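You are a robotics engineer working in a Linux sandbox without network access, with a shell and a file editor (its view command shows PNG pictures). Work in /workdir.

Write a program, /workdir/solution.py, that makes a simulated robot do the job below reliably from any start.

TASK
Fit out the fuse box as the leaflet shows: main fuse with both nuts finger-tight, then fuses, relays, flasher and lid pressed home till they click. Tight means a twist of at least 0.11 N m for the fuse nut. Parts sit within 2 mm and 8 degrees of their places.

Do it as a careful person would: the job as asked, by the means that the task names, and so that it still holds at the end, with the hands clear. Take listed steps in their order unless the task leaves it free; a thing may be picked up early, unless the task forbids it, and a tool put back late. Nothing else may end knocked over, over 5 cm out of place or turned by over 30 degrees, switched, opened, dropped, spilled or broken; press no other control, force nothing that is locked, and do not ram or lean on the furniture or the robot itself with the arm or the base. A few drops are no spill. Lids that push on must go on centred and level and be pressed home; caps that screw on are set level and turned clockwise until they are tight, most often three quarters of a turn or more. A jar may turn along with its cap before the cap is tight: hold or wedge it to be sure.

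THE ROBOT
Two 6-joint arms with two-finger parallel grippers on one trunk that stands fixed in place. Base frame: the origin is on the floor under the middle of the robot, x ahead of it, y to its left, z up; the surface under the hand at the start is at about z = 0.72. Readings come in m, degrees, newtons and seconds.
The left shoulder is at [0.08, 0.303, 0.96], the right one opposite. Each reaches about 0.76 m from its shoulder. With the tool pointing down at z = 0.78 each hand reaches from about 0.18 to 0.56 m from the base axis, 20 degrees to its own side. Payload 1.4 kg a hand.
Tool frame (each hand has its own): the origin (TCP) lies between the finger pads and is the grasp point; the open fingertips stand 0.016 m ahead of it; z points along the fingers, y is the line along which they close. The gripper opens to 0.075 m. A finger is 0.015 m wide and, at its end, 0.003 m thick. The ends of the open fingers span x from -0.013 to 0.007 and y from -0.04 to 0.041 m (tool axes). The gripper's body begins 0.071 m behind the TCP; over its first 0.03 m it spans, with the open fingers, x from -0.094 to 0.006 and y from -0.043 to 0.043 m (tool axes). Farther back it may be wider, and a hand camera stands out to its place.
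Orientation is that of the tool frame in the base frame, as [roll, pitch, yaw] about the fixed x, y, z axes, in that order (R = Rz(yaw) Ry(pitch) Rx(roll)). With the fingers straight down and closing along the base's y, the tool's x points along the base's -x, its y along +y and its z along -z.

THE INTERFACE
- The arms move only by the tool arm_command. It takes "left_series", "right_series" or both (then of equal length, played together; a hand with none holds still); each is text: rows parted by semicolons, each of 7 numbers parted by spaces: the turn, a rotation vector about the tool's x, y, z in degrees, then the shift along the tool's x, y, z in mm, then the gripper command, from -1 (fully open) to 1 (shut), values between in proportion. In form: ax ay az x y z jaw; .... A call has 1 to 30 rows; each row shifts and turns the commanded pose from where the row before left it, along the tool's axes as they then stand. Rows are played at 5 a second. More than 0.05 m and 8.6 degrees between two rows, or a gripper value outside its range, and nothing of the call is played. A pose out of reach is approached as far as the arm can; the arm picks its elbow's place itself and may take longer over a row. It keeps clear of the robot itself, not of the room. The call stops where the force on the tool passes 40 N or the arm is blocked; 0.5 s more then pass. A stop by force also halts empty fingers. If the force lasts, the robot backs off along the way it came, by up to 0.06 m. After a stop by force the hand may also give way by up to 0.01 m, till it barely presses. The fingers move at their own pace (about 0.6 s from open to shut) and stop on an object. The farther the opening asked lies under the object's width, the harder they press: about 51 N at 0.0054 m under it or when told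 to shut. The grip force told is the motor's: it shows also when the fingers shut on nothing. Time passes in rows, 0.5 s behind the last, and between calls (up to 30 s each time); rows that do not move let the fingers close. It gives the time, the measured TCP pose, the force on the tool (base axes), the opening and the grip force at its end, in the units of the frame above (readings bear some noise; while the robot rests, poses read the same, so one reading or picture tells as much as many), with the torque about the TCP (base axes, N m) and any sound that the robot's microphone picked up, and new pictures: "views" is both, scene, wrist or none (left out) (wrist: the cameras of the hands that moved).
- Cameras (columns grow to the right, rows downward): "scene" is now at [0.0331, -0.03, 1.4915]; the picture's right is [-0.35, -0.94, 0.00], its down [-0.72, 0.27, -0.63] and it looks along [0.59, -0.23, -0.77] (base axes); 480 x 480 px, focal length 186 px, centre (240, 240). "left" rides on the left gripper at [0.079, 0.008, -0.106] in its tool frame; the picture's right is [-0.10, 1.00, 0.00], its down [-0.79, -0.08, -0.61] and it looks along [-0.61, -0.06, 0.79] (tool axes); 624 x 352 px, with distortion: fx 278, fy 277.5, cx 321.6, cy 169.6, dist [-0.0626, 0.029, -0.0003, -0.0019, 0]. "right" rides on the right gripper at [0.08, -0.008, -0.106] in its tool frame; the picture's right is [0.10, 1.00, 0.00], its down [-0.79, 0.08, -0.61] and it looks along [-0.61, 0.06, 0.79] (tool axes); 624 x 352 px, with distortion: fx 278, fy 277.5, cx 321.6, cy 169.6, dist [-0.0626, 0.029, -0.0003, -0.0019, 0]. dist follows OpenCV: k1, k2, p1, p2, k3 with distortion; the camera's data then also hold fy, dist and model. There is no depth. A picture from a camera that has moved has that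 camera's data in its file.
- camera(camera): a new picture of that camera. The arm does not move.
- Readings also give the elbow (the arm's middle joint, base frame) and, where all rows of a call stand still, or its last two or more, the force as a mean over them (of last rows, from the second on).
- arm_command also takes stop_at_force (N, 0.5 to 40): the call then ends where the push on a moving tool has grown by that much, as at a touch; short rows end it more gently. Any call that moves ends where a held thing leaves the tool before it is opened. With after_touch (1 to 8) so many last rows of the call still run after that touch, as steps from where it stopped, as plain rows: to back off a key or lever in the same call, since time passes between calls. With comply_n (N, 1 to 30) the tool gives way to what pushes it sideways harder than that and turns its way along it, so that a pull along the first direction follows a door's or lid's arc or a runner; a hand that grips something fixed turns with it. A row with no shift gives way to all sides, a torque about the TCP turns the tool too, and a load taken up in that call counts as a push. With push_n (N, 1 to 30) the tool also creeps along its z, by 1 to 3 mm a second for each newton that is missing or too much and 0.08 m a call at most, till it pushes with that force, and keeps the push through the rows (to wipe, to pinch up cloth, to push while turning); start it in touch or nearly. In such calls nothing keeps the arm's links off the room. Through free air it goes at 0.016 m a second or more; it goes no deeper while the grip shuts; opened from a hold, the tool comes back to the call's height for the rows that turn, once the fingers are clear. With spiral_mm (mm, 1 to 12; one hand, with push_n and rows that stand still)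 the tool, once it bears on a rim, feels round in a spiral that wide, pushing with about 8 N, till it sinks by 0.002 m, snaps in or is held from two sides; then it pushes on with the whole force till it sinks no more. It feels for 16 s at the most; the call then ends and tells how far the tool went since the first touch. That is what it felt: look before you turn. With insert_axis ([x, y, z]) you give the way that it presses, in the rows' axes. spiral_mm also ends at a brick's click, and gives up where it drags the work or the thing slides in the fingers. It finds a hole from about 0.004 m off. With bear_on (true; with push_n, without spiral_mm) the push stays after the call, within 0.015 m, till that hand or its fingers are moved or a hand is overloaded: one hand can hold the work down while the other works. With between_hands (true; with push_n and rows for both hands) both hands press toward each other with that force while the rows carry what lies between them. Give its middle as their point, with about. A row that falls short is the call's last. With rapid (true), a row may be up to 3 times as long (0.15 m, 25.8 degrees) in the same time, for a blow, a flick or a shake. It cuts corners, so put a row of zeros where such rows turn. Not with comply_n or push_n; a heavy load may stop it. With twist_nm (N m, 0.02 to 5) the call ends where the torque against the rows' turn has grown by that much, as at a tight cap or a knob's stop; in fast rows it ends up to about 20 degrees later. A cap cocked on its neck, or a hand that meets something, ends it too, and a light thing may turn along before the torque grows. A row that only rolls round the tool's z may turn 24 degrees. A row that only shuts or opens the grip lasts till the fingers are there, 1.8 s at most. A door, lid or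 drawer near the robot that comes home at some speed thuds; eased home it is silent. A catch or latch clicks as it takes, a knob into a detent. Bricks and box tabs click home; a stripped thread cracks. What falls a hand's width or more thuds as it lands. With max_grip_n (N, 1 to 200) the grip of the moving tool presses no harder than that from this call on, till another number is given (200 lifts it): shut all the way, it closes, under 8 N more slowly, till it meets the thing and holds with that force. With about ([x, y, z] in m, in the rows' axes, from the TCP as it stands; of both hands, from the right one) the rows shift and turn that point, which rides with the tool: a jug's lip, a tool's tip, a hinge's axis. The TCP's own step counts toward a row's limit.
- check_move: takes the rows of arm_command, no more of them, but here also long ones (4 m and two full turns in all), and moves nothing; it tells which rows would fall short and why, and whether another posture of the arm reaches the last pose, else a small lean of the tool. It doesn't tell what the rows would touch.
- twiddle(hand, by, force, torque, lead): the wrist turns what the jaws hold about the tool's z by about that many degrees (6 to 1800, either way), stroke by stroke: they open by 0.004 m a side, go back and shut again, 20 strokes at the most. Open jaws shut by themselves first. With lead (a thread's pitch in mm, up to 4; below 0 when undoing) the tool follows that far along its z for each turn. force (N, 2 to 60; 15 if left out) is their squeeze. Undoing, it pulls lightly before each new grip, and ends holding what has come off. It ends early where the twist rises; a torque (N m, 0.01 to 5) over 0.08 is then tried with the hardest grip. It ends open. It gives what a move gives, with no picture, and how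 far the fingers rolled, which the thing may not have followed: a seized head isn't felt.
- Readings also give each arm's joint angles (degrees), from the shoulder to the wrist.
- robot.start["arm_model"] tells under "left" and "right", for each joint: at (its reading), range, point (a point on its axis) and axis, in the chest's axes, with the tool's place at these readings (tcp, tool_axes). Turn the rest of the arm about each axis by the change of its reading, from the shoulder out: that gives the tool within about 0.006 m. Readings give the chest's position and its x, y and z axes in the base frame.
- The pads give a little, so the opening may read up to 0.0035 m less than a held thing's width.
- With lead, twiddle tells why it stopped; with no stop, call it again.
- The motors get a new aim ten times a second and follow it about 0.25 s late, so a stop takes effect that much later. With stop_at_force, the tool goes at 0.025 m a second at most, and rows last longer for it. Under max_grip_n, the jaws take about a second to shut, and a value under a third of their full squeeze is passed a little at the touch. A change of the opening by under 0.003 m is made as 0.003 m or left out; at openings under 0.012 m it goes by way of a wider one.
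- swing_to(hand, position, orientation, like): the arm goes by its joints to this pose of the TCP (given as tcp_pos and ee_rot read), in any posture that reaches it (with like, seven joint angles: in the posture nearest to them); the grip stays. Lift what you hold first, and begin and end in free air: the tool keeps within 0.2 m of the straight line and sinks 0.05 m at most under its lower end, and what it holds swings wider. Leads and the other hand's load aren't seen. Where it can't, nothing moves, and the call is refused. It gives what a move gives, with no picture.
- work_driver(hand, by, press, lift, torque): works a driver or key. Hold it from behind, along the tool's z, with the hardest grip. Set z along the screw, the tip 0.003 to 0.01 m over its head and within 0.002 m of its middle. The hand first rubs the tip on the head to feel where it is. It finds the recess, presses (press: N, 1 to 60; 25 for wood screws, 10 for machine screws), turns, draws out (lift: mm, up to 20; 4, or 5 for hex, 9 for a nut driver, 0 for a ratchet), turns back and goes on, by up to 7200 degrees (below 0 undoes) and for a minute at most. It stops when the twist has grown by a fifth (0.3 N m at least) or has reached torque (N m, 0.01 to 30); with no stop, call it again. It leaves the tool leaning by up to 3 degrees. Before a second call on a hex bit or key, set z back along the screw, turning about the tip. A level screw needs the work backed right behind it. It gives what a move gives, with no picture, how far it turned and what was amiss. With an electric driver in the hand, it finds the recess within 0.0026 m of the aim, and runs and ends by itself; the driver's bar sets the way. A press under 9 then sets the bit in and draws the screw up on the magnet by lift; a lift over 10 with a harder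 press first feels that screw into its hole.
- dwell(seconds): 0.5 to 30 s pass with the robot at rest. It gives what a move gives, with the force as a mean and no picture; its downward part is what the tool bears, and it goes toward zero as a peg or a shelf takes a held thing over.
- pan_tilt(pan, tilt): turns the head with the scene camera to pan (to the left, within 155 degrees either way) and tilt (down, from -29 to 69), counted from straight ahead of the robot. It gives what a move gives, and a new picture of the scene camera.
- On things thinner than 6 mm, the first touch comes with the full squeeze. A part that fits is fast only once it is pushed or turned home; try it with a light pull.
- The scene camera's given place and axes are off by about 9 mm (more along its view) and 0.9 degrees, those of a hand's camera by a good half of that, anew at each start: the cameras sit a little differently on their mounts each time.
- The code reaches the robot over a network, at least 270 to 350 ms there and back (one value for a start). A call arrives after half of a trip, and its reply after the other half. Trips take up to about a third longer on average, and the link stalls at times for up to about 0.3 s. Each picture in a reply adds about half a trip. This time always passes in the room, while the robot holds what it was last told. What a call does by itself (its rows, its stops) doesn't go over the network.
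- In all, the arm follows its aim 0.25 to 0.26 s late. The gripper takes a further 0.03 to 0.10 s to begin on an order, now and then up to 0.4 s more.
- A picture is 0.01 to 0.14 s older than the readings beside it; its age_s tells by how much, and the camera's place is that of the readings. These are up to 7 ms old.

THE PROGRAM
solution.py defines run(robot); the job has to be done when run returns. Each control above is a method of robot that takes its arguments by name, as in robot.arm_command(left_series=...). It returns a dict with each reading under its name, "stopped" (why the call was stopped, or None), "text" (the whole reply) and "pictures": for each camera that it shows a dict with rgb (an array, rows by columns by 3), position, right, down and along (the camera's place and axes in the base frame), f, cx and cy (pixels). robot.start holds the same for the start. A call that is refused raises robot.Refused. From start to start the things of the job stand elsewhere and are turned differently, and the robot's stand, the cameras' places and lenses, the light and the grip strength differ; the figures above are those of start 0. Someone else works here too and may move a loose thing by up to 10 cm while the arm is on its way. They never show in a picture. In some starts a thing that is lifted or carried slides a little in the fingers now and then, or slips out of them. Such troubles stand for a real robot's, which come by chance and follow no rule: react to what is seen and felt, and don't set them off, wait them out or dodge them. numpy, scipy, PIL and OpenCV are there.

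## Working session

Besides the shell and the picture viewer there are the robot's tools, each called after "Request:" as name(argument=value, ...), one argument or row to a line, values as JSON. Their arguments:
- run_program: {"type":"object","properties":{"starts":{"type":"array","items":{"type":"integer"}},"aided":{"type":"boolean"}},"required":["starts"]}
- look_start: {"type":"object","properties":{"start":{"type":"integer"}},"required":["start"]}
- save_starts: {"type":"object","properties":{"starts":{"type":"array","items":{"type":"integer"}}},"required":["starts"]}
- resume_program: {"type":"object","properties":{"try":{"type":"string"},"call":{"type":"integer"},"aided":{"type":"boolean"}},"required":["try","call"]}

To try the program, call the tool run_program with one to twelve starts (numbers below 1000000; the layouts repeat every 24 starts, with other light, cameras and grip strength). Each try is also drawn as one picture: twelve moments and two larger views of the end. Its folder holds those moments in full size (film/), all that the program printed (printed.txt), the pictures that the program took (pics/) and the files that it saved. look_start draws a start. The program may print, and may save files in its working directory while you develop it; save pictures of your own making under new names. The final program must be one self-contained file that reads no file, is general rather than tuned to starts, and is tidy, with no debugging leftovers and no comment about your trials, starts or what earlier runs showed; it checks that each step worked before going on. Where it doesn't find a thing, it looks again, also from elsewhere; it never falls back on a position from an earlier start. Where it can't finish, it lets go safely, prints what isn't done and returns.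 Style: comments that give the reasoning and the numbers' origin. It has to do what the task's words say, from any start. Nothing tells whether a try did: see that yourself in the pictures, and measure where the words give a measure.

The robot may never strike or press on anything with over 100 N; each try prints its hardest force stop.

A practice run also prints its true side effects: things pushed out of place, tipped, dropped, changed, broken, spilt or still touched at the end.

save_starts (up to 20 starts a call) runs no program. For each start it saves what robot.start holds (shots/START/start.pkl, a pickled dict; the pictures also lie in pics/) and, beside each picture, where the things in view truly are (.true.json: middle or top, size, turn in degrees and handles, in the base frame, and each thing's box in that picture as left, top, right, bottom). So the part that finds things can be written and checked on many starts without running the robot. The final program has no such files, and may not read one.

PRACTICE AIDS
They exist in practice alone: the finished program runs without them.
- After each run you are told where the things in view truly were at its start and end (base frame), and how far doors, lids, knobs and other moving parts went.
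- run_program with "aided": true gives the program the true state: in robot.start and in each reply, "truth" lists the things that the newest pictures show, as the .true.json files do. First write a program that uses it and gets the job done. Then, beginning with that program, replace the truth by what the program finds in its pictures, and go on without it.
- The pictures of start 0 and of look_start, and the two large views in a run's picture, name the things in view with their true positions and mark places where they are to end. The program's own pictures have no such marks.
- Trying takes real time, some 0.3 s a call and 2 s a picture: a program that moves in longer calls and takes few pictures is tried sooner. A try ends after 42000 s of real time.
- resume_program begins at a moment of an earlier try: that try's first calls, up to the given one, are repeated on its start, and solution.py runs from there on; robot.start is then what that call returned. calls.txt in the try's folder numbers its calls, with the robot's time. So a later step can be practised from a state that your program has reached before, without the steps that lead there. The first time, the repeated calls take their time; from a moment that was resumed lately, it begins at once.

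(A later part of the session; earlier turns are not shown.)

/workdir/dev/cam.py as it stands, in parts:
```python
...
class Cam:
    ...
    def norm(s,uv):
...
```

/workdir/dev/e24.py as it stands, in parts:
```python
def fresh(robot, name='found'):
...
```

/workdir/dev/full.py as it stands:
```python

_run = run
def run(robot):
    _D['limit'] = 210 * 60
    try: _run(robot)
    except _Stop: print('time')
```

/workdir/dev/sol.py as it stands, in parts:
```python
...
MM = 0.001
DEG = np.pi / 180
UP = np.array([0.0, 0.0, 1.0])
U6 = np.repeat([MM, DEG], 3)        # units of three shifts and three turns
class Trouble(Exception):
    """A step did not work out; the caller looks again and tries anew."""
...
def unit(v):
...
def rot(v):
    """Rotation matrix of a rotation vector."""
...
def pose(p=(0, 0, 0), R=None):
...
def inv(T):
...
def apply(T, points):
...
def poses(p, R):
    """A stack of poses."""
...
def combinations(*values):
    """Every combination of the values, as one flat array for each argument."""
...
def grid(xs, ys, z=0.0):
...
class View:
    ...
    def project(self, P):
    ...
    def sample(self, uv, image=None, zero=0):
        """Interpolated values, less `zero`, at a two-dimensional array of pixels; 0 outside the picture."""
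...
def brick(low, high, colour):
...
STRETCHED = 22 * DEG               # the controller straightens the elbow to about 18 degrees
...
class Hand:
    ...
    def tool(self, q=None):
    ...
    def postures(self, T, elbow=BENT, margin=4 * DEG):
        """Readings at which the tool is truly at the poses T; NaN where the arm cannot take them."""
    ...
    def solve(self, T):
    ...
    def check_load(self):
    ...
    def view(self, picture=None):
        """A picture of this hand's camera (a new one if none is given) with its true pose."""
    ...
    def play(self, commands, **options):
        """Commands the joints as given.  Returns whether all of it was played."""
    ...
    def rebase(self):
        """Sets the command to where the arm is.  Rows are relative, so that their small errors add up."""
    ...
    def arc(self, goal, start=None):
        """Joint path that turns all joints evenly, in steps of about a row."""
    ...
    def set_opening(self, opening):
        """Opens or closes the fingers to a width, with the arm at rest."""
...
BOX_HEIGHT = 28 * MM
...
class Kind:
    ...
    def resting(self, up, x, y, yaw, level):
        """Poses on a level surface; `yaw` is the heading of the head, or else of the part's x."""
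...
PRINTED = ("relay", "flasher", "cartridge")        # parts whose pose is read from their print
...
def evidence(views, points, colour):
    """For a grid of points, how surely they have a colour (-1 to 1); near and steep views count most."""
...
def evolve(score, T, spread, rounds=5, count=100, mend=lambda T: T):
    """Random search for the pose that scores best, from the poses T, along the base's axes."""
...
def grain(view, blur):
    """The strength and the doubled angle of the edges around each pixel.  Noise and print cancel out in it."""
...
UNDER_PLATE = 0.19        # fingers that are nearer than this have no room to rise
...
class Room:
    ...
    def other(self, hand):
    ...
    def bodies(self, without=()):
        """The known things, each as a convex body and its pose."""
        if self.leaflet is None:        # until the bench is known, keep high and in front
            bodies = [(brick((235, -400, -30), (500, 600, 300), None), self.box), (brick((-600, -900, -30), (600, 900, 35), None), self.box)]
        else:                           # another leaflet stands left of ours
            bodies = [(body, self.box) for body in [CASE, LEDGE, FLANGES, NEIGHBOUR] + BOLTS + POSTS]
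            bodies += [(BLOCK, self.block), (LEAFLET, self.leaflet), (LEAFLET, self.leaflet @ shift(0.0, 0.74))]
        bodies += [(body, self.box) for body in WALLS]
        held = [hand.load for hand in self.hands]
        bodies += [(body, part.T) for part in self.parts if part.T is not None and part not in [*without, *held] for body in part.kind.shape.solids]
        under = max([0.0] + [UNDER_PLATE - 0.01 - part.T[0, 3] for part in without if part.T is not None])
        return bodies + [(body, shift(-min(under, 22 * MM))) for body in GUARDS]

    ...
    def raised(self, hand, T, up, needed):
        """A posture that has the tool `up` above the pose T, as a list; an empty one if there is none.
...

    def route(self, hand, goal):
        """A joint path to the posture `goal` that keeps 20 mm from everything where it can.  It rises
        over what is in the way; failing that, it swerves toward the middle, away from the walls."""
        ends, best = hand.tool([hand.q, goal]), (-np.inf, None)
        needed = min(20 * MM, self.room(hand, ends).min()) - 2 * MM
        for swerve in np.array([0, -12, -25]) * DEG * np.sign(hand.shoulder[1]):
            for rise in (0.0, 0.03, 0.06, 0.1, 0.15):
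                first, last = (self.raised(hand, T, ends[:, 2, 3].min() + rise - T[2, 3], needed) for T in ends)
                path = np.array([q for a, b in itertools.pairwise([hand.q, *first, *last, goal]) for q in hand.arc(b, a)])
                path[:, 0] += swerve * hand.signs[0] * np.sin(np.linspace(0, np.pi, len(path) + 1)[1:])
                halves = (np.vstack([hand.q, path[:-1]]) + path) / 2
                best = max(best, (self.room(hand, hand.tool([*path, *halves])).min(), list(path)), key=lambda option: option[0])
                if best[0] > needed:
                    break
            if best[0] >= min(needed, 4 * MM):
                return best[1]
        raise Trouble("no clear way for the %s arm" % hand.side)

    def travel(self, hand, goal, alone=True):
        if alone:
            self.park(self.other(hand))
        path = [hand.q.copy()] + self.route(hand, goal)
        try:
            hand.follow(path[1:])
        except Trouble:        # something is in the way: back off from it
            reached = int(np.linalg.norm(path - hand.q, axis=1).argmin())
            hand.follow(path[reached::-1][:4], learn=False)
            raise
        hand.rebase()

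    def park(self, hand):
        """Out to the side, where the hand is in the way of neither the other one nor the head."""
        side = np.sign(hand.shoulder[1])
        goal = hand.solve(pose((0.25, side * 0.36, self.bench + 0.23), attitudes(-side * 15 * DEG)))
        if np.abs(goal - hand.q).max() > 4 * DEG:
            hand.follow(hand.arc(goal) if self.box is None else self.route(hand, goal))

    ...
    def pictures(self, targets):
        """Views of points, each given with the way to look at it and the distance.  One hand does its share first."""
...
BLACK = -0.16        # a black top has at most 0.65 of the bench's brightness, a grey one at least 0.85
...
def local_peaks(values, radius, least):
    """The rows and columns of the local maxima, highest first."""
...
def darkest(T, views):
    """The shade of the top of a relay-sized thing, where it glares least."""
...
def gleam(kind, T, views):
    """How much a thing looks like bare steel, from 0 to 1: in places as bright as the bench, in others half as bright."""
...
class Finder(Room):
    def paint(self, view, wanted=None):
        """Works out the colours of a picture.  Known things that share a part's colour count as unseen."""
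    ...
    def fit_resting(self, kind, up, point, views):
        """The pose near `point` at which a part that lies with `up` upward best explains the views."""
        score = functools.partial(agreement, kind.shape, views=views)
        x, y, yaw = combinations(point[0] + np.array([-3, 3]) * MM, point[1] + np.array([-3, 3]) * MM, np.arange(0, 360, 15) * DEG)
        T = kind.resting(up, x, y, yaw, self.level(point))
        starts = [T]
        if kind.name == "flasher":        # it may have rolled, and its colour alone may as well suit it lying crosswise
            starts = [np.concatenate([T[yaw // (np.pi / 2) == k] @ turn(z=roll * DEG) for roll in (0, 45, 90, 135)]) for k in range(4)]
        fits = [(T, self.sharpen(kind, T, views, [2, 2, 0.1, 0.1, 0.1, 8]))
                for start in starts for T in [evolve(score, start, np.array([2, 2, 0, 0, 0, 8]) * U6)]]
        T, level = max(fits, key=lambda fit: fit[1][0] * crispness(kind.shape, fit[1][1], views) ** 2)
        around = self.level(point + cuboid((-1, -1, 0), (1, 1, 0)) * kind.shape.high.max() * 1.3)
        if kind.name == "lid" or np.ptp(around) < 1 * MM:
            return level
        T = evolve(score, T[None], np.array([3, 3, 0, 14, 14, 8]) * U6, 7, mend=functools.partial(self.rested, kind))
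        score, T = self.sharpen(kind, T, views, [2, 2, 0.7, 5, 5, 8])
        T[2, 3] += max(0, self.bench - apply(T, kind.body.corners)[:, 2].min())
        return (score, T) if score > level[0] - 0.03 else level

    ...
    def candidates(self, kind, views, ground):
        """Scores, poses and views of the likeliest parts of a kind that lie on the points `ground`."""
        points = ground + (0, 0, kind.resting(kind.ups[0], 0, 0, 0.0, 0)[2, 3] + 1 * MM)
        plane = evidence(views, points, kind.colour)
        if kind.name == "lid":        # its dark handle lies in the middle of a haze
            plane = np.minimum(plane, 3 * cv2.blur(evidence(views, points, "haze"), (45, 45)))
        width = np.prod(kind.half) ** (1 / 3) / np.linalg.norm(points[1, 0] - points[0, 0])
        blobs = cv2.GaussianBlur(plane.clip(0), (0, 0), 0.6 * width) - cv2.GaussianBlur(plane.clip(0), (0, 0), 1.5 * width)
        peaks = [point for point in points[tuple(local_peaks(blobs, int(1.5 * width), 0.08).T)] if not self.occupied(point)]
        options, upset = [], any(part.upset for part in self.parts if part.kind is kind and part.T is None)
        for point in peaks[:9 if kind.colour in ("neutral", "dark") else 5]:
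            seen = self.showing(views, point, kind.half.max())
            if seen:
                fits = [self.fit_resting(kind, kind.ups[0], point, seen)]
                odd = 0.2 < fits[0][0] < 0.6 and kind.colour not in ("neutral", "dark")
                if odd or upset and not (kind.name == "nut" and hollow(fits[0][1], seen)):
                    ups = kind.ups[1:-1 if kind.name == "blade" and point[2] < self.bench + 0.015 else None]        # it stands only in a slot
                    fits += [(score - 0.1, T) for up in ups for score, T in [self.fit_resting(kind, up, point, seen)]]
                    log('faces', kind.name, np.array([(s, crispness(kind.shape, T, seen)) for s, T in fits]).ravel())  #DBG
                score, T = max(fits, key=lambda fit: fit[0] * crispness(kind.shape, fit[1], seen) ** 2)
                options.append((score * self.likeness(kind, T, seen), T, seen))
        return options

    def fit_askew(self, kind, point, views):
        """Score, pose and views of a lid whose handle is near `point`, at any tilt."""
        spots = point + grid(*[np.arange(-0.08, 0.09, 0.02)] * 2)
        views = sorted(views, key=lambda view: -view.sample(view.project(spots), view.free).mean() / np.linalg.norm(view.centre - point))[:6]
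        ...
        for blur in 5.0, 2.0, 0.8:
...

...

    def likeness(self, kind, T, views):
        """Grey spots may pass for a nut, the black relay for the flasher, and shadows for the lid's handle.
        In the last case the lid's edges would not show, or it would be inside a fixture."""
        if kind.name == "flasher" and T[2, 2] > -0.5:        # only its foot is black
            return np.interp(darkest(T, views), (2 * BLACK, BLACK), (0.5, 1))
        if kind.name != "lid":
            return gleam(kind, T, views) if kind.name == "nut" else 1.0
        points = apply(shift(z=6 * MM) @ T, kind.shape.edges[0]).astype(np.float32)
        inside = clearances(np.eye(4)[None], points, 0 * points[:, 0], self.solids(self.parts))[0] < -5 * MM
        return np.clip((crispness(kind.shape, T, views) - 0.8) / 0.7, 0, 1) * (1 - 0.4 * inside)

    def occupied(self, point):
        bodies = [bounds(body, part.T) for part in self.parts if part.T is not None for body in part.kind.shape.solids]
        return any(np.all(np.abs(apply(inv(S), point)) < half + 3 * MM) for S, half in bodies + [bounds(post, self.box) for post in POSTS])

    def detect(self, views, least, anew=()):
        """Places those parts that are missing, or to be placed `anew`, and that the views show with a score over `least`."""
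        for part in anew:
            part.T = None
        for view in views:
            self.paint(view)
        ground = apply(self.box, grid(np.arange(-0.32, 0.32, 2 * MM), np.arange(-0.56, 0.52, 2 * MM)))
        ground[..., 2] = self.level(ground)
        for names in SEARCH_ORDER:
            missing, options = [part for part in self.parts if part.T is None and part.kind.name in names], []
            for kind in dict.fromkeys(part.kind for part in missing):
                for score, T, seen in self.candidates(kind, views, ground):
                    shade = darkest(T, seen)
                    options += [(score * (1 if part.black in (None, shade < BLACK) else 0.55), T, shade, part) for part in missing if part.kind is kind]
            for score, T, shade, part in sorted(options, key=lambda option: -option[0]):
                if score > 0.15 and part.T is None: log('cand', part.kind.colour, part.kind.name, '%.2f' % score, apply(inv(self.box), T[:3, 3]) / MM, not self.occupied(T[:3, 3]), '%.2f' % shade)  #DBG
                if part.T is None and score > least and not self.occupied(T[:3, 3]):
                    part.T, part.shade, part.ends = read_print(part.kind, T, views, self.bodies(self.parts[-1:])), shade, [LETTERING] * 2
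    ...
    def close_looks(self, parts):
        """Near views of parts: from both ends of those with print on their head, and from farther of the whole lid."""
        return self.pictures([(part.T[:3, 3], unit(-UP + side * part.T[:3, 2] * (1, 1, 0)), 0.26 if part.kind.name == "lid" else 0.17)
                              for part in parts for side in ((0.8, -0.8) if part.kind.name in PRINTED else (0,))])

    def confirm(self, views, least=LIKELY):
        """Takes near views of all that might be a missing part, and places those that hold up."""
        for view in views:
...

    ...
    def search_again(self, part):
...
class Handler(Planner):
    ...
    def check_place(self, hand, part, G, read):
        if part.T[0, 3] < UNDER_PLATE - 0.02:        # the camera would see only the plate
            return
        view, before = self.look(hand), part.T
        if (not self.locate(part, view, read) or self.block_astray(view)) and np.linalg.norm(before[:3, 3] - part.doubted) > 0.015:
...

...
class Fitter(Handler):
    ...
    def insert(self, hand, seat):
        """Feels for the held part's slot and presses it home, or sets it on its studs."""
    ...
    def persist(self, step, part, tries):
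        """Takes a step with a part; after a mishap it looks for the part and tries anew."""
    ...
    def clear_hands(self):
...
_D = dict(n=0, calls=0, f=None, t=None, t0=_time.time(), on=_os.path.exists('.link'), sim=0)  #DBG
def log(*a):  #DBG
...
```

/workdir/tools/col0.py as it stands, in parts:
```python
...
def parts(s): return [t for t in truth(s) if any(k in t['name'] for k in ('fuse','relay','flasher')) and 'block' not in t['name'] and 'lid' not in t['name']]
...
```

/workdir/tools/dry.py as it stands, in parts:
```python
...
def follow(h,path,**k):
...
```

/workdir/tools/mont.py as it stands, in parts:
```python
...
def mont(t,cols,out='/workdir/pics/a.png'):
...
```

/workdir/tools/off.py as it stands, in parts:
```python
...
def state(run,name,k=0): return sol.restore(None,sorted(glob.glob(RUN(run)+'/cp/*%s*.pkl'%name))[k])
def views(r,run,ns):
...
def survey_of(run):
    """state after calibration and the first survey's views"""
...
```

```bash
cd /workdir && tools/ed dev/full.py <<'E'
cut('s6','        blobs = np.array([cv2.GaussianBlur(cv2.morph','        return [self.fit_askew','''        shades = [cv2.erode(evidence(views, points, "shade"), np.ones((3, 3))) for points in levels]        # without the box's print
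        blobs = np.array([cv2.blur(cv2.morphologyEx(shade, cv2.MORPH_BLACKHAT, np.ones((13, 13))), (7, 7)) for shade in shades])
        blobs *= cv2.blur(evidence(views, levels[2], "haze").clip(0), (23, 23)).clip(0, 0.4)
''')
E
(python3 tools/tlid.py 067_start10{0,1,2,3,4,5,6,7} 064_start1004 > /tmp/o1 2>&1 &  python3 tools/tlid.py 044_start{24,25,27,34,36,38,42,43} > /tmp/o2 2>&1; wait); cat /tmp/o1 /tmp/o2; python3 /tmp/b.py
```

```text
067_start100 0.10/0.15 | 0.19/0.09 | 0.24/0.13 | 0.28/0.07 | 0.08/0.29
067_start101 0.12/0.07 | 0.18/0.06 | 0.08/0.05 | 0.15/0.06 | 0.14/0.03
067_start102 0.13/0.07 | 0.14/0.08 | 0.37/0.07 | 0.61/0.34 <[0 0 1] tilt 0.9> | 0.38/0.13
067_start103 0.15/0.09 | 0.23/0.12 | 0.17/0.08 | 0.21/0.03 | 0.11/0.13
067_start104 0.14/0.03 | 0.17/0.12 | 0.24/0.04 | 0.60/0.39 <[-1  0 -1] tilt 0.3> | 0.13/0.09
067_start105 0.26/0.02 | 0.24/0.05 | 0.27/0.06 | 0.18/0.11 | 0.16/0.01
067_start106 0.24/0.07 | 0.18/0.11 | 0.30/0.01 | 0.17/0.05 | 0.17/0.08
067_start107 0.17/0.01 | 0.07/0.12 | 0.13/0.09 | 0.10/0.15 | 0.48/0.46 <[ 2  0 -1] tilt 0.7>
064_start1004 0.21/0.04 | 0.23/0.06 | 0.14/0.11 | 0.18/0.17 | 0.48/0.49
044_start24 0.18/0.04 | 0.08/0.03 | 0.23/0.01 | 0.16/0.06 | 0.11/0.05
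044_start25 0.40/0.04 | 0.28/0.09 | 0.15/0.12 | 0.15/0.08 | 0.16/0.13
044_start27 0.40/0.11 | 0.28/0.13 | 0.17/0.10 | 0.35/0.11 | 0.66/0.39 <[ 1  0 -2] tilt 0.4>
044_start34 0.19/-0.00 | 0.18/0.18 | 0.23/0.06 | 0.12/0.10 | 0.51/0.50 <[ 1  1 -1] tilt 0.6>
044_start36 0.14/0.04 | 0.06/0.08 | 0.28/0.16 | 0.13/0.13 | 0.04/0.11
044_start38 0.10/0.06 | 0.13/0.11 | 0.20/0.05 | 0.18/0.05 | 0.15/0.11
044_start42 0.25/0.04 | 0.56/0.44 <[ 1  1 -1] tilt 0.5> | 0.11/0.39 | 0.06/0.14 | 0.26/0.19
044_start43 0.11/0.05 | 0.14/0.03 | 0.13/0.04 | 0.13/0.13 | 0.58/0.42 <[ 0  1 -1] tilt 0.4>
restore /workdir/runs/067_start103/cp/0005093.1_trouble.pkl None
askew [ 52.   248.    83.75  57.13 242.39  42.51] [-0.53 -0.69  0.5 ] [0.24 0.09] [665, 664, 666]
askew [ 56.   172.    35.75  57.85 152.78  29.93] [-0.25  0.47  0.84] [0.48 0.1 ] [664, 666, 665]
askew [  0.   184.    83.75  -6.24 191.76  93.61] [ 0.04 -0.54  0.84] [0.25 0.04] [664, 666, 665]
1.1617114543914795
[-0.78  0.07 -0.27 -2.32 -3.5   1.79]
askew [-320.    440.     35.75 -327.35  436.5   -11.58] [ 0.41 -0.56  0.72] [0.2  0.11] [677, 671, 669, 667, 668, 670]
askew [-284.    440.     59.75 -290.8   435.43   23.85] [ 0.36 -0.6   0.71] [0.18 0.13] [677, 671, 669, 667, 668, 670]
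askew [ 44.   -60.    83.75  27.15 -64.38  60.06] [ 0.24 -0.5   0.83] [0.1  0.17] [692, 691, 693, 690, 686, 689]
askew [-304.     60.     83.75 -303.92   74.43   77.08] [0.61 0.62 0.49] [0.16 0.05] [670, 689, 690, 671, 688, 669]
askew [ 56.   164.    35.75  56.02 150.68  39.32] [0.09 0.13 0.99] [0.56 0.42] [667, 678, 673, 668, 669, 691]
3.789996385574341
[-0.15  0.23 -0.91  0.78  0.94  0.05]
askew [-320.    440.     35.75 -327.35  436.5   -11.58] [ 0.41 -0.56  0.72] [0.2  0.11] [677, 671, 669, 667, 668, 670]
askew [-284.    440.     59.75 -290.8   435.43   23.85] [ 0.36 -0.6   0.71] [0.18 0.13] [677, 671, 669, 667, 668, 670]
askew [ 44.   -60.    83.75  27.15 -64.38  60.06] [ 0.24 -0.5   0.83] [0.1  0.17] [692, 691, 693, 690, 686, 689]
askew [-304.     60.     83.75 -299.19   56.5    83.3 ] [ 0.44 -0.18  0.88] [0.19 0.05] [670, 689, 690, 694, 671, 688]
askew [ 60.   136.    35.75  56.19 150.77  39.24] [0.09 0.13 0.99] [0.57 0.45] [678, 667, 694, 668, 673, 669]
4.045029878616333
[-0.1   0.28 -1.51  0.52  1.08  0.04]
```

```bash
cd /workdir && cat > /tmp/c.py <<'E'
import sys,os; sys.path.insert(0,'/workdir/tools')
from off import *
ims=[]
def go(r,V,h):
    for v in V: r.paint(v)
    g = apply(r.box, grid(np.arange(-0.32, 0.32, 4 * MM), np.arange(-0.56, 0.52, 4 * MM)))*(1,1,0)+(r.bench+h)*UP
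    for c,k in (('shade',2),('haze',1),('dark',1)):
        e=evidence(V,g,c); ims.append(cv2.resize(cv2.cvtColor((128+127*np.clip(k*e,-1,1)).astype(np.uint8)[::-1,::-1],cv2.COLOR_GRAY2BGR),None,fx=1.5,fy=1.5))
run='067_start103'; r=state(run,'trouble'); r.parts[-1].T=None
go(r,views(r,run,range(667,694)),.064)
for run in '067_start100','067_start101':
    r,V=survey_of(run); r.leaflet=state(run,'found').leaflet; go(r,V,.052)
mont(ims,3)
E
python3 /tmp/c.py
```

```text
(no output)
```

View /workdir/pics/a.png

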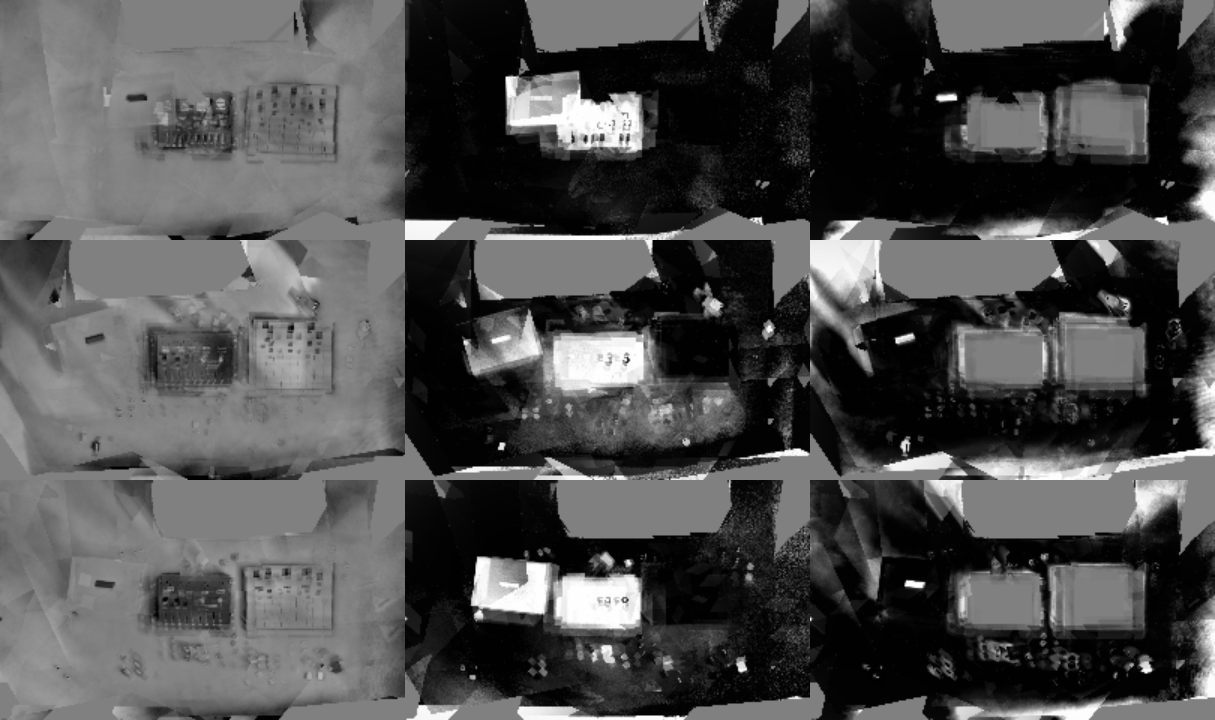

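```bash
cd /workdir && tools/ed dev/full.py <<'E'
cut('s6','        shades = [cv2.erode(evid','    def likeness','''        ring = (np.abs(np.hypot(*np.mgrid[-11:12, -11:12]) - 10) < 1).astype(np.uint8)
        shades = [cv2.blur(evidence(views, points, "shade"), (4, 4)) for points in levels]
        blobs = np.array([cv2.GaussianBlur((cv2.erode(shade, ring) - shade).clip(0), (0, 0), 3) for shade in shades])
        blobs *= cv2.blur(evidence(views, levels[2], "haze") + 0.3, (23, 23)).clip(0, 0.5)
        return [self.fit_askew(kind, levels[blobs[:, i, j].argmax(), i, j], views) for i, j in local_peaks(blobs.max(0), 8, 0.001)[:5]]

''')
E
(python3 tools/tlid.py 067_start10{0,1,2,3,4,5,6,7} 064_start1004 > /tmp/o1 2>&1 &  python3 tools/tlid.py 044_start{24,25,27,34,36,38,42,43} > /tmp/o2 2>&1; wait); cat /tmp/o1 /tmp/o2; python3 /tmp/b.py
```

```text
067_start100 0.11/0.15 | 0.58/0.42 <[0 0 0] tilt 0.8> | 0.04/0.11 | 0.22/0.12 | 0.13/0.09
067_start101 0.12/0.06 | 0.07/0.06 | 0.10/0.13 | 0.57/0.42 <[0 0 0] tilt 0.1> | 0.29/0.01
067_start102 0.61/0.34 <[0 0 1] tilt 0.8> | 0.27/0.11 | 0.22/0.07 | 0.09/0.25 | 0.41/0.04
067_start103 0.22/0.13 | 0.50/0.33 <[0 0 0] tilt 1.2> | 0.15/0.07 | 0.17/0.08 | 0.11/0.14
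067_start104 0.16/0.05 | 0.14/0.04 | 0.60/0.39 <[-1  0 -1] tilt 0.3> | 0.21/0.09 | 0.16/0.06
067_start105 0.55/0.44 <[0 0 0] tilt 0.3> | 0.18/0.18 | 0.22/0.04 | 0.11/0.12 | 0.17/0.16
067_start106 0.16/0.10 | 0.17/0.07 | 0.21/0.13 | 0.29/0.17 | 0.19/0.13
067_start107 0.16/0.02 | 0.48/0.46 <[ 2  0 -1] tilt 0.6> | 0.13/0.09 | 0.15/0.17 | 0.08/0.17
064_start1004 0.22/0.04 | 0.47/0.49 | 0.22/0.03 | 0.13/0.03 | 0.13/0.06
044_start24 0.63/0.42 <[0 0 0] tilt 0.7> | 0.17/0.05 | 0.16/0.06 | 0.11/0.07 | 0.21/0.10
044_start25 0.21/0.05 | 0.21/0.48 <[-1  1 -1] tilt 0.2> | 0.33/0.05 | 0.28/0.08 | 0.20/0.13
044_start27 0.66/0.39 <[ 1  0 -2] tilt 0.3> | 0.13/0.14 | 0.15/0.37 | 0.33/0.13 | 0.09/0.12
044_start34 0.51/0.50 <[ 1  1 -1] tilt 0.5> | 0.23/0.07 | 0.10/0.14 | 0.26/0.16 | 0.19/-0.00
044_start36 0.08/0.08 | 0.30/0.14 | 0.13/0.13 | 0.34/0.24 <[-5 -1 12] tilt 14.6> | 0.21/0.11
044_start38 0.10/0.06 | 0.20/0.06 | 0.20/0.11 | 0.20/0.03 | 0.36/0.46 <[ 1 -1 -1] tilt 0.5>
044_start42 0.56/0.44 <[ 1  1 -1] tilt 0.4> | 0.15/0.21 | 0.12/0.27 | 0.04/0.07 | 0.10/0.38
044_start43 0.15/0.04 | 0.12/0.06 | 0.58/0.43 <[ 0  1 -1] tilt 0.3> | 0.13/0.13 | 0.14/0.04
restore /workdir/runs/067_start103/cp/0005093.1_trouble.pkl None
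askew [ 52.   160.    59.75  56.91 150.71  37.84] [0.09 0.13 0.99] [0.51 0.41] [664, 666, 665]
askew [192.    96.    23.75 204.61  94.72  13.74] [0.17 0.37 0.91] [0.13 0.08] [666, 664, 665]
askew [ 56.   236.    83.75  46.51 244.21  38.97] [-0.68 -0.55  0.49] [0.23 0.08] [665, 664, 666]
1.1491754055023193
[ 3.04  2.68  5.4   3.02  3.56 -1.42]
askew [-320.    444.     35.75 -331.76  451.44    4.11] [ 0.45 -0.34  0.83] [0.13 0.07] [677, 671, 669, 667, 668, 670]
askew [ 60.   152.    35.75  56.1  150.62  39.56] [0.09 0.13 0.99] [0.56 0.42] [678, 667, 673, 668, 669, 691]
askew [-44.    24.    47.75 -31.62  16.76  32.44] [-0.47  0.    0.88] [0.17 0.21] [691, 669, 672, 687, 671, 690]
askew [-288.   -416.     23.75 -293.64 -418.4    17.69] [0.45 0.28 0.85] [0.07 0.05] [679, 670, 688, 667, 668, 669]
askew [ 44.   -60.    83.75  27.15 -64.38  60.06] [ 0.24 -0.5   0.83] [0.1  0.17] [692, 691, 693, 690, 686, 689]
3.7606465816497803
[-0.09  0.14 -1.15  0.79  0.99  0.02]
askew [-320.    444.     35.75 -331.76  451.44    4.11] [ 0.45 -0.34  0.83] [0.13 0.07] [677, 671, 669, 667, 668, 670]
askew [ 60.   152.    35.75  56.33 150.75  39.02] [0.09 0.13 0.99] [0.57 0.46] [678, 667, 694, 673, 668, 669]
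askew [-44.    24.    47.75 -31.62  16.76  32.44] [-0.47  0.    0.88] [0.17 0.21] [691, 669, 672, 687, 671, 690]
askew [-288.   -416.     23.75 -293.64 -418.4    17.69] [0.45 0.28 0.85] [0.07 0.05] [679, 670, 688, 667, 668, 669]
askew [-32.    96.    59.75 -20.29  83.71  38.14] [-0.3  -0.32  0.9 ] [0.25 0.16] [669, 668, 691, 672, 673, 694]
3.7237510681152344
[ 0.06  0.29 -1.3   0.6   1.12 -0.02]
```

```bash
cd /workdir && tools/ed dev/full.py <<'E'
cut('s6','    def fit_askew','    def occupied','''    def likeness(self, kind, T, views):
        """Grey spots may pass for a nut, and the black relay for the flasher, of which only the foot is black."""
        if kind.name == "flasher" and T[2, 2] > -0.5:
            return np.interp(darkest(T, views), (2 * BLACK, BLACK), (0.5, 1))
        return gleam(kind, T, views) if kind.name == "nut" else 1.0

    def fit_lid(self, kind, point, views):
        """Score, pose and views of a lid whose handle is near `point`.  It may have fallen askew onto other things."""
        spots = point + grid(*[np.arange(-0.08, 0.09, 0.02)] * 2)
        views = sorted(views, key=lambda view: -view.sample(view.project(spots), view.free).mean() / np.linalg.norm(view.centre - point))[:6]
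        rise, roll, pitch, yaw = combinations(np.array([-8, 8]) * MM, *[np.arange(-24, 25, 8) * DEG] * 2, np.arange(0, 180, 5) * DEG)
        askew = poses(point + np.outer(rise, UP), Rotation.from_euler("xyz", np.c_[roll, pitch, yaw]).as_matrix())
        flat = kind.resting(Z, *combinations(*np.add.outer(point[:2], np.arange(-18, 19, 6) * MM), np.arange(0, 180, 5) * DEG), self.bench)
        for blur in 5.0, 2.0, 0.8:
            match = functools.partial(alignment, kind.shape, views=views, grains=[grain(view, blur) for view in views])
            askew, flat = (evolve(lambda T: match(T).sum(0), starts, blur * np.array(spread) * U6, 5, 400)[None]
                           for starts, spread in ((askew, (1, 1, 2, 1.5, 1.5, 0.7)), (flat, (1, 1, 0, 0, 0, 0.7))))
        log('lid', apply(inv(self.box), [point, askew[0, :3, 3], flat[0, :3, 3]]).ravel().round(3) / MM, askew[0, 2, :3], match(askew).ravel(), match(flat).ravel(), [view.n for view in views])  #DBG
        options = [(scale * match(T).clip(0).prod(), T[0], views) for scale, T in ((3.0, askew), (3.5, flat))]        # to suit the other scores
        return max(options, key=lambda option: option[0])

    def lid_candidates(self, kind, views):
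        """The lid's handle lies in the middle of a haze, and is darker than all that is 40 mm from it."""
        ground = apply(self.box, grid(np.arange(-0.26, 0.28, 4 * MM), np.arange(-0.5, 0.5, 4 * MM), -BOX_HEIGHT))
        levels = np.array([ground + height * MM * UP for height in range(52, 115, 12)])
        ring = (np.abs(np.hypot(*np.mgrid[-11:12, -11:12]) - 10) < 1).astype(np.uint8)
        shades = [cv2.blur(evidence(views, points, "shade"), (4, 4)) for points in levels]
        blobs = np.array([cv2.GaussianBlur((cv2.erode(shade, ring) - shade).clip(0), (0, 0), 3) for shade in shades])
        blobs *= cv2.blur(evidence(views, levels[1], "haze") + 0.3, (23, 23)).clip(0.05, 0.5)
        return [self.fit_lid(kind, levels[blobs[:, i, j].argmax(), i, j], views) for i, j in local_peaks(blobs.max(0), 8, 1e-4)[:7]]

''')
sub('s6','''        points = ground + (0, 0, kind.resting''','''        if kind.name == "lid":
            return self.lid_candidates(kind, views)
        points = ground + (0, 0, kind.resting''',
'''        if kind.name == "lid":        # its dark handle lies in the middle of a haze
            plane = np.minimum(plane, 3 * cv2.blur(evidence(views, points, "haze"), (45, 45)))
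''','',
'9 if kind.colour in ("neutral", "dark") else 5','9 if kind.colour == "neutral" else 5',
'kind.colour not in ("neutral", "dark")\n                if odd','kind.colour != "neutral"\n                if odd',
'if kind.name == "lid" or np.ptp(around)','if np.ptp(around)')
E
cat > tools/tlid.py <<'E'
import sys,os; sys.path.insert(0,'/workdir/tools')
from off import *
for run in sys.argv[1:]:
    try: r,V=survey_of(run); f=state(run,'found')
    except Exception as e: print(run,'--',e); continue
    lid=r.parts[-1]; r.leaflet=f.leaflet; R=f.parts[-1].T
    for v in V: r.paint(v)
    t=time.time(); O=r.lid_candidates(lid.kind,V); out=[]
    for s,T,seen in O:
        near=R is not None and np.linalg.norm((T-R)[:3,3])<.04
        out.append('%.2f'%s+(' <%s tilt %.1f>'%(np.round((T-R)[:3,3]*1e3).astype(int),np.arccos(T[2,2].clip(0,1))/DEG) if near else '@%d,%d'%tuple(apply(inv(r.box),T[:3,3])[:2]*100)))
    print(run,'%.0fs'%(time.time()-t),' | '.join(out),flush=True)
E
(python3 tools/tlid.py 067_start10{0,1,2,3,4,5,6,7} 064_start1004 > /tmp/o1 2>&1 &  python3 tools/tlid.py 044_start{24,25,27,34,36,38,42,43} > /tmp/o2 2>&1; wait); cat /tmp/o1 /tmp/o2
```

```text
067_start100 8s 0.05@3,21 | 0.74 <[0 0 0] tilt 0.6> | 0.09@1,11 | 0.04@-18,3 | 0.06@22,-16 | 0.04@19,26 | 0.07@-5,5
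067_start101 8s 0.04@2,18 | 0.72 <[0 0 0] tilt 0.2> | 0.05@5,3 | 0.10@-2,10 | 0.10@0,-3 | 0.03@-4,17 | 0.03@2,32
067_start102 9s 0.70 <[0 0 1] tilt 0.0> | 0.05@-8,-5 | 0.08@2,1 | 0.02@-13,42 | 0.19@-2,11 | 0.04@-16,-33 | 0.04@21,8
067_start103 9s 0.53 <[0 0 1] tilt 0.0> | 0.04@4,20 | 0.09@-5,-10 | 0.05@3,33 | 0.02@-26,-41 | 0.10@0,4 | 0.04@-23,43
067_start104 8s 0.70 <[-1  0 -1] tilt 0.2> | 0.12@0,-2 | 0.14@0,2 | 0.07@1,-9 | 0.03@14,11 | 0.06@25,-24 | 0.06@1,-19
067_start105 9s 0.76 <[-1  0  1] tilt 0.0> | 0.04@-4,5 | 0.05@-20,3 | 0.08@0,-8 | 0.10@28,34 | 0.01@-11,50 | 0.10@2,11
067_start106 8s 0.47 <[0 0 0] tilt 0.0> | 0.07@-5,-9 | 0.02@-20,50 | 0.03@-18,-18 | 0.15@-1,2 | 0.04@-26,44 | 0.03@14,39
067_start107 7s 0.72 <[ 2 -1  0] tilt 0.0> | 0.03@-2,-3 | 0.04@3,-2 | 0.07@0,-17 | 0.06@-10,-4 | 0.10@22,-27 | 0.07@30,-20
064_start1004 7s 0.80@18,30 | 0.03@26,-26 | 0.07@-4,9 | 0.10@29,26 | 0.04@-19,20 | 0.04@-27,3 | 0.07@0,0
044_start24 8s 0.84 <[-1  0  1] tilt 0.0> | 0.06@-3,18 | 0.17@0,1 | 0.03@14,29 | 0.08@-2,8 | 0.05@20,-21 | 0.03@-23,36
044_start25 8s 0.35 <[-1  0  1] tilt 0.0> | 0.04@-8,2 | 0.09@0,0 | 0.08@2,11 | 0.10@-2,-9 | 0.03@-6,53 | 0.06@2,-6
044_start27 8s 0.77 <[ 0  0 -2] tilt 0.3> | 0.05@4,-6 | 0.13@0,3 | 0.05@-5,22 | 0.04@6,32 | 0.04@-4,19 | 0.05@-5,-9
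044_start34 9s 0.81 <[0 1 0] tilt 0.0> | 0.04@2,35 | 0.06@-4,-10 | 0.09@0,8 | 0.09@11,48 | 0.10@0,0 | 0.11@1,-9
044_start36 9s 0.48 <[-1  1  1] tilt 0.0> | 0.02@-25,48 | 0.07@0,-11 | 0.11@0,-2 | 0.10@-2,4 | 0.08@1,20 | 0.02@-25,38
044_start38 8s 0.07@0,16 | 0.52 <[ 0 -1  1] tilt 0.0> | 0.07@-3,16 | 0.02@-26,31 | 0.08@0,-4 | 0.09@-2,11 | 0.19@0,5
044_start42 8s 0.81 <[1 0 0] tilt 0.0> | 0.10@0,-3 | 0.13@-23,8 | 0.06@-7,1 | 0.12@0,4 | 0.18@-1,11 | 0.03@19,-9
044_start43 8s 0.76 <[0 0 1] tilt 0.0> | 0.03@-18,51 | 0.06@-4,-5 | 0.03@-19,-16 | 0.06@-6,37 | 0.02@17,-34 | 0.09@0,2
```

```bash
cd /workdir && grep -h 'PICTURE short' runs/06[47]_*/log.txt | cut -c1-150 | head -20; tools/ed dev/full.py <<'E'
cut('s6','        return self.pictures([(part.T[:3, 3], unit(-UP + side','    def confirm','''        targets = []
        for part in parts:
            axis, near, sides = (1, 0.26, (0.4, 0, -0.4)) if part.kind.name == "lid" else (2, 0.17, (0.8, -0.8) if part.kind.name in PRINTED else (0,))
            targets += [(part.T[:3, 3], unit(-UP + side * part.T[:3, axis] * (1, 1, 0)), near) for side in sides]
        return self.pictures(targets)

''')
sub('s8','''        if part.T[0, 3] < UNDER_PLATE - 0.02:        # the camera would see only the plate
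            return
''','''        if part.T[0, 3] < UNDER_PLATE - 0.02 or part.T[2, 3] > self.bench + 0.06:
            return        # the camera would see only the plate, or the lid's dark handle against the dark box
''')
sub('s5','''        held = [hand.load for hand in self.hands]
''','''        lid, held = self.parts[-1], [hand.load for hand in self.hands]
        if lid.T is None and lid.source is not None:        # it may have fallen onto the relays
            bodies.append((brick((-170, -220, 0), (170, 220, 100), None), self.box))
''')
cut('s5','    def route','    def park','''    def route(self, hand, goal):
        """A joint path to the posture `goal`.  At speed the arm strays by 10 mm and the lid's rim by more, so away
        from its ends the path keeps ample room.  It rises over what is in the way; failing that, it swerves
        toward the middle, away from the walls."""
        ends, options = hand.tool([hand.q, goal]), []
        needed, ample = min(20 * MM, self.room(hand, ends).min()) - 2 * MM, (35 if hand.load is self.parts[-1] else 18) * MM
        for swerve in np.array([0, -12, -25]) * DEG * np.sign(hand.shoulder[1]):
            for rise in (0.0, 0.03, 0.06, 0.1, 0.15):
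                first, last = (self.raised(hand, T, ends[:, 2, 3].min() + rise - T[2, 3], needed) for T in ends)
                path = np.array([q for a, b in itertools.pairwise([hand.q, *first, *last, goal]) for q in hand.arc(b, a)])
                path[:, 0] += swerve * hand.signs[0] * np.sin(np.linspace(0, np.pi, len(path) + 1)[1:])
                passed = hand.tool([*path, *(np.vstack([hand.q, path[:-1]]) + path) / 2])
                room, away = self.room(hand, passed), np.linalg.norm((passed[:, None] - ends)[..., :2, 3], axis=2).min(1)
                if room.min() >= min(needed, 4 * MM):
                    options.append(((room - np.minimum(needed + 0.4 * away, ample)).min(), list(path)))
                    if options[-1][0] > 0:
                        break
            if options:
                return max(options, key=lambda option: option[0])[1]
        raise Trouble("no clear way for the %s arm" % hand.side)

    def travel(self, hand, goal, alone=True):
        if alone:
            self.park(self.other(hand))
        path = [hand.q.copy()] + self.route(hand, goal)
        try:
            hand.follow(path[1:])
            if np.linalg.norm((hand.tool() - hand.tool(goal))[:3, 3]) > 0.03 and np.linalg.norm(hand.force) > 10:
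                raise Trouble("the %s arm is blocked" % hand.side)
        except Trouble:        # something is in the way: back off from it
            reached = int(np.linalg.norm(path - hand.q, axis=1).argmin())
            hand.follow(path[reached::-1][:4], learn=False)
            raise
        hand.rebase()

''')
E
python3 /tmp/a.py; cat tools/dry.py
```

```text
[49 15 128] PICTURE short None [-0.02 -0.74  3.14 -1.6  -0.26 -0.03]
[91 29 223] PICTURE short None [ 0.04 -1.05  3.37 -1.4   0.03 -0.42]
[48 15 122] PICTURE short None [-0.12 -0.54 -3.18  1.14  0.02 -0.06]
[95 30 236] PICTURE short None [-0.47  0.3  -3.17  1.94  0.    0.01]
[84 27 197] PICTURE short None [ 0.27 -2.36  4.58 -2.22  0.08  0.19]
[90 29 211] PICTURE short None [ 0.02  0.16 -4.38  0.97  0.02 -0.15]
[2928 952 5699] PICTURE short stopped in row 8 (left hand): the held thing left the tool; the commanded pose is now the measured one [ 0.71  7.15  4.0
[2931 953 5705] PICTURE short stopped in row 8 (left hand): the held thing left the tool; the commanded pose is now the measured one [ 1.31  6.81  3.0
[94 30 222] PICTURE short None [ 0.23  0.51 -3.37  1.74 -0.26 -0.21]
067_start101 [517.2  17.3 748.1] [0.4 2.2 0.7 1.3 1.2 0.7] [0.5 2.7 1.7 1.6 1.1 0.9]
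[-3.2 36.7 90.  25.1 93.   6.4] [548.3 332.9 826.3] room 50.0 rim [772.8 773.8 778.1 779. ]
[-3.2 35.1 87.7 28.9 93.   6.4] [548.3 332.9 846.3] room 50.0 rim [792.8 793.8 798.1 799. ]
[-3.2 33.5 85.5 32.8 93.   6.4] [547.1 332.8 866.6] room 50.0 rim [813.1 814.  818.3 819.3]
[ 0.5 34.4 83.9 33.3 93.6  7.7] [553.1 303.  866.9] room 50.0 rim [813.7 814.6 818.5 819.4]
[ 4.1 35.4 82.4 33.9 94.2  9. ] [557.1 272.5 867.2] room 50.0 rim [814.2 815.1 818.6 819.5]
[ 7.7 36.3 80.8 34.4 94.9 10.2] [559.2 241.5 867.5] room 50.0 rim [814.6 815.6 818.5 819.5]
[11.4 37.3 79.2 34.9 95.5 11.5] [559.3 210.2 867.6] room 47.3 rim [815.  815.9 818.5 819.4]
[15.  38.2 77.7 35.5 96.1 12.8] [557.3 178.7 867.7] room 43.0 rim [815.4 816.2 818.3 819.1]
[18.7 39.2 76.1 36.  96.7 14. ] [553.2 147.  867.7] room 43.5 rim [815.7 816.4 818.  818.8]
[22.3 40.1 74.5 36.6 97.4 15.3] [547.1 115.5 867.6] room 43.3 rim [815.9 816.5 817.7 818.3]
[25.9 41.1 73.  37.1 98.  16.6] [538.9  84.1 867.4] room 43.3 rim [816.1 816.5 817.3 817.8]
[29.6 42.  71.4 37.7 98.6 17.8] [528.5  53.1 867.2] room 42.3 rim [816.2 816.5 816.9 817.1]
[33.2 43.  69.8 38.2 99.3 19.1] [516.1  22.6 866.8] room 43.3 rim [816.3 816.3 816.4 816.4]
[33.3 43.9 72.2 34.9 99.3 19.1] [516.5  22.4 849.6] room 26.8 rim [799.1 799.1 799.2 799.2]
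[33.3 44.9 74.5 31.6 99.3 19.1] [516.1  22.6 832.6] room 12.2 rim [782.1 782.1 782.1 782.1]
067_start103 [483.2 -43.5 748.2] [0.5 1.3 1.1 1.2 1.2 0.8] [0.4 1.5 0.9 1.4 1.2 0.9]
[ 8.4 63.5 41.9 49.2 93.1  5.5] [634.  221.1 822.1] room 49.5 rim [769.5 769.6 773.9 773.9]
[ 8.4 62.9 38.3 53.3 93.2  5.5] [634.  221.1 842.2] room 50.0 rim [789.5 789.6 793.9 794. ]
[ 8.3 62.3 34.8 57.3 93.2  5.5] [632.8 221.4 862.1] room 50.0 rim [809.5 809.6 813.9 813.9]
[12.  60.8 37.5 56.3 94.6  8.1] [622.9 187.9 863. ] room 50.0 rim [810.4 810.4 814.7 814.7]
[15.6 59.4 40.2 55.3 96.  10.7] [610.8 155.4 863.7] room 50.0 rim [811.1 811.3 815.3 815.5]
[19.2 58.  42.9 54.3 97.3 13.4] [596.7 123.9 864.4] room 41.5 rim [811.9 812.2 815.8 816.1]
[22.9 56.5 45.5 53.3 98.7 16. ] [581.3  93.4 864.6] room 41.5 rim [812.2 812.7 815.7 816.2]
[ 26.5  55.1  48.2  52.2 100.1  18.7] [564.6  64.1 864.3] room 40.5 rim [812.  812.6 815.2 815.7]
[ 30.1  53.7  50.9  51.2 101.5  21.3] [546.2  36.1 863.9] room 39.8 rim [811.9 812.4 814.5 815. ]
[ 33.8  52.2  53.6  50.2 102.8  24. ] [526.2   9.7 863.5] room 39.2 rim [811.8 812.3 813.7 814.2]
[ 37.4  50.8  56.3  49.2 104.2  26.6] [504.7 -15.1 862.9] room 37.8 rim [811.8 812.1 812.8 813.1]
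[ 41.   49.4  59.   48.2 105.6  29.2] [481.8 -38.2 862.4] room 38.7 rim [811.9 811.9 811.9 811.9]
[ 41.1  50.   61.3  45.3 105.6  29.3] [482.1 -38.4 847.5] room 24.7 rim [797. 797. 797. 797.]
[ 41.1  50.6  63.6  42.4 105.6  29.3] [481.8 -38.2 832.7] room 12.2 rim [782.2 782.2 782.2 782.2]
import sys; sys.path.insert(0,'/workdir/tools')
from far import *
import sol, copy
def follow(h,path,**k):
    if len(path): h.q=np.array(path[-1]); h.command=h.q.copy()
def settle(h,T,*a,**k): follow(h,[h.solve(T)]); return 0.0
def set_opening(h,o): h.opening=min(o,FULL_OPENING); h.jaw=0
Hand.follow,Hand.settle,Hand.set_opening=follow,settle,set_opening
Hand.play=Hand.rebase=Hand.press=Hand.ease=lambda *a,**k:True
Hand.view=lambda h:None
sol.read_print=lambda kind,T,*a:T
class Dry(Fitter):
    def look(s,h): return None
    def paint(s,*a): pass
    def locate(s,*a,**k): return True
    def block_astray(s,v): return False
    def trace_held(s,kind,T,*a): return T
    def shut(s,h,w): h.opening=w-1*MM; h.jaw=1; return True
    def lower(s,h,T,within=0): settle(h,T)
    def in_hand(s,h,T): s.travel(h,h.solve(T))
    def search_again(s,p):
        up=p.kind.up(p.T)
        if abs(up@{"blade":Z,"main":Y}.get(p.kind.name,0*Z))>.5 and not s.plugged(p): up=p.kind.ups[0]
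        if p.T[2,:3]@up<.95 or p.T[2,3]<s.bench+.001:
            a=p.T[:3,:3]@(X if abs(up[2])>.5 else Z); p.T=p.kind.resting(up,p.T[0,3],p.T[1,3],heading(a),s.bench)
        else: p.T=s.rested(p.kind,p.T[None])[0] if not s.plugged(p) else p.T
    def insert(s,h,seat): settle(h,s.box@seat@inv(h.grip)); h.set_opening(h.opening+RELEASE)
    cover=insert
    def screw(s,p):
        h=s.fitting_grips(p)[0][1]; s.story.append('S'+'/'.join(str(None if x is None else len(x)*5-5) for x in [s.stroke(h,p,z*MM)[0] for z in (7.5,5,2.5,0)])); p.T=s.box@p.seat
    def pick(s,h,p,g,o,twist=0.,anyhow=False): s.story.append('%s%s%.0f%s'%('' if p is s.now else '(%d)'%s.parts.index(p),h.side[0],g.lean/DEG,'t%.0f'%(twist/DEG) if twist else '')); return Fitter.pick(s,h,p,g,o,twist,anyhow)
    def lay(s,h,P): s.story.append('lay%.0f'%P[2,2]); return Fitter.lay(s,h,P)
    def drag(s,p,h,path,m): s.story.append('drag%.0f'%(np.linalg.norm(m)/MM)); return Fitter.drag(s,p,h,path,m)
    def persist(s,step,p,n):
        s.story,s.now,t=[],p,time.time(); sol.say=lambda e:s.story.append('!!%s'%(e if isinstance(e,Trouble) else __import__('traceback').format_exc())); Fitter.persist(s,step,p,min(n,2))
        if time.time()-t>15: s.story.append('%.0fs'%(time.time()-t))
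        s.all.append((s.parts.index(p),step.__name__,s.story))
class Rb:
    class Refused(Exception): pass
def dry(r):
    r=copy.copy(r); r.parts=[copy.copy(p) for p in r.parts]; r.hands=[copy.copy(h) for h in r.hands]
    r.__class__=Dry; r.robot=Rb; r.all=[]
    for p in r.parts: p.fitted=p.done=p.doubted=p.reread=False; p.turned=0.; p.shunned=[]; p.upset=False; p.ends=None
    return r
if __name__=='__main__':
  for s,r in states():
    if sys.argv[1:] and str(s%24) not in sys.argv[1:]: continue
    r=dry(r); t=time.time()
    for p in r.parts:
        if p.T is None: p.done=True; print('missing',p.name)
    r.fit_all()
    print(s%24,'%.0fs'%(time.time()-t),[p.name for p in r.parts if not p.done],'; '.join('%s%d %s'%(n[0]*(n!='fit'),k,' '.join(st)) for k,n,st in r.all if len(st)>3 or any(x[0] in '!dS(' for x in st)),flush=True)
```

```bash
cd /workdir && cat > dev/e25.py <<'E'

def run(robot):
    s, r = fresh(robot); _D['limit'] = 48 * 60; lid = r.parts[-1]; rng = np.random.default_rng(s)
    drops = [(rng.uniform(-70, 60), rng.uniform(lo, hi), rng.uniform(5, 35), rng.uniform(-15, 15)) for lo, hi in ((110, 180), (50, 120), (-40, 60))] + [(rng.uniform(-15, 15), rng.uniform(-15, 15), 15, 2), (4, 4, 0, 0)]
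    def in_hand(self, hand, T):
        if hand.load is lid and drops:
            x, y, z, a = drops.pop(0)
            for k in (1, .7, .4, 0):
                P = pose(T[:3, 3] + k * (self.box[:3, :3] @ (x, y, z)) * MM, rot(UP * k * a * DEG) @ T[:3, :3])
                if not np.isnan(hand.postures(P, STRETCHED)[0]) and self.room(hand, P)[0] > 5 * MM: break
            self.travel(hand, hand.solve(P))
            log('DROP', apply(inv(self.box), hand.tool()[:3, 3]) / MM); hand.set_opening(hand.opening + .012); hand.play([hand.command] * 5); hand.jaw = 1.; hand.play([hand.command] * 4)
            hand.check_load()
        Finder.in_hand(self, hand, T)
    Fitter.in_hand = in_hand
    try:
        r.search_again(lid)
        for k in (5, 7, 8) if s % 2 else (5, 6, 3): r.persist(r.fit, r.parts[k], 2)
        r.persist(r.fit, lid, 9)
        r.clear_hands()
    except _Stop: print('time')
E
tools/build dev/e25.py
```

```text
(no output)
```

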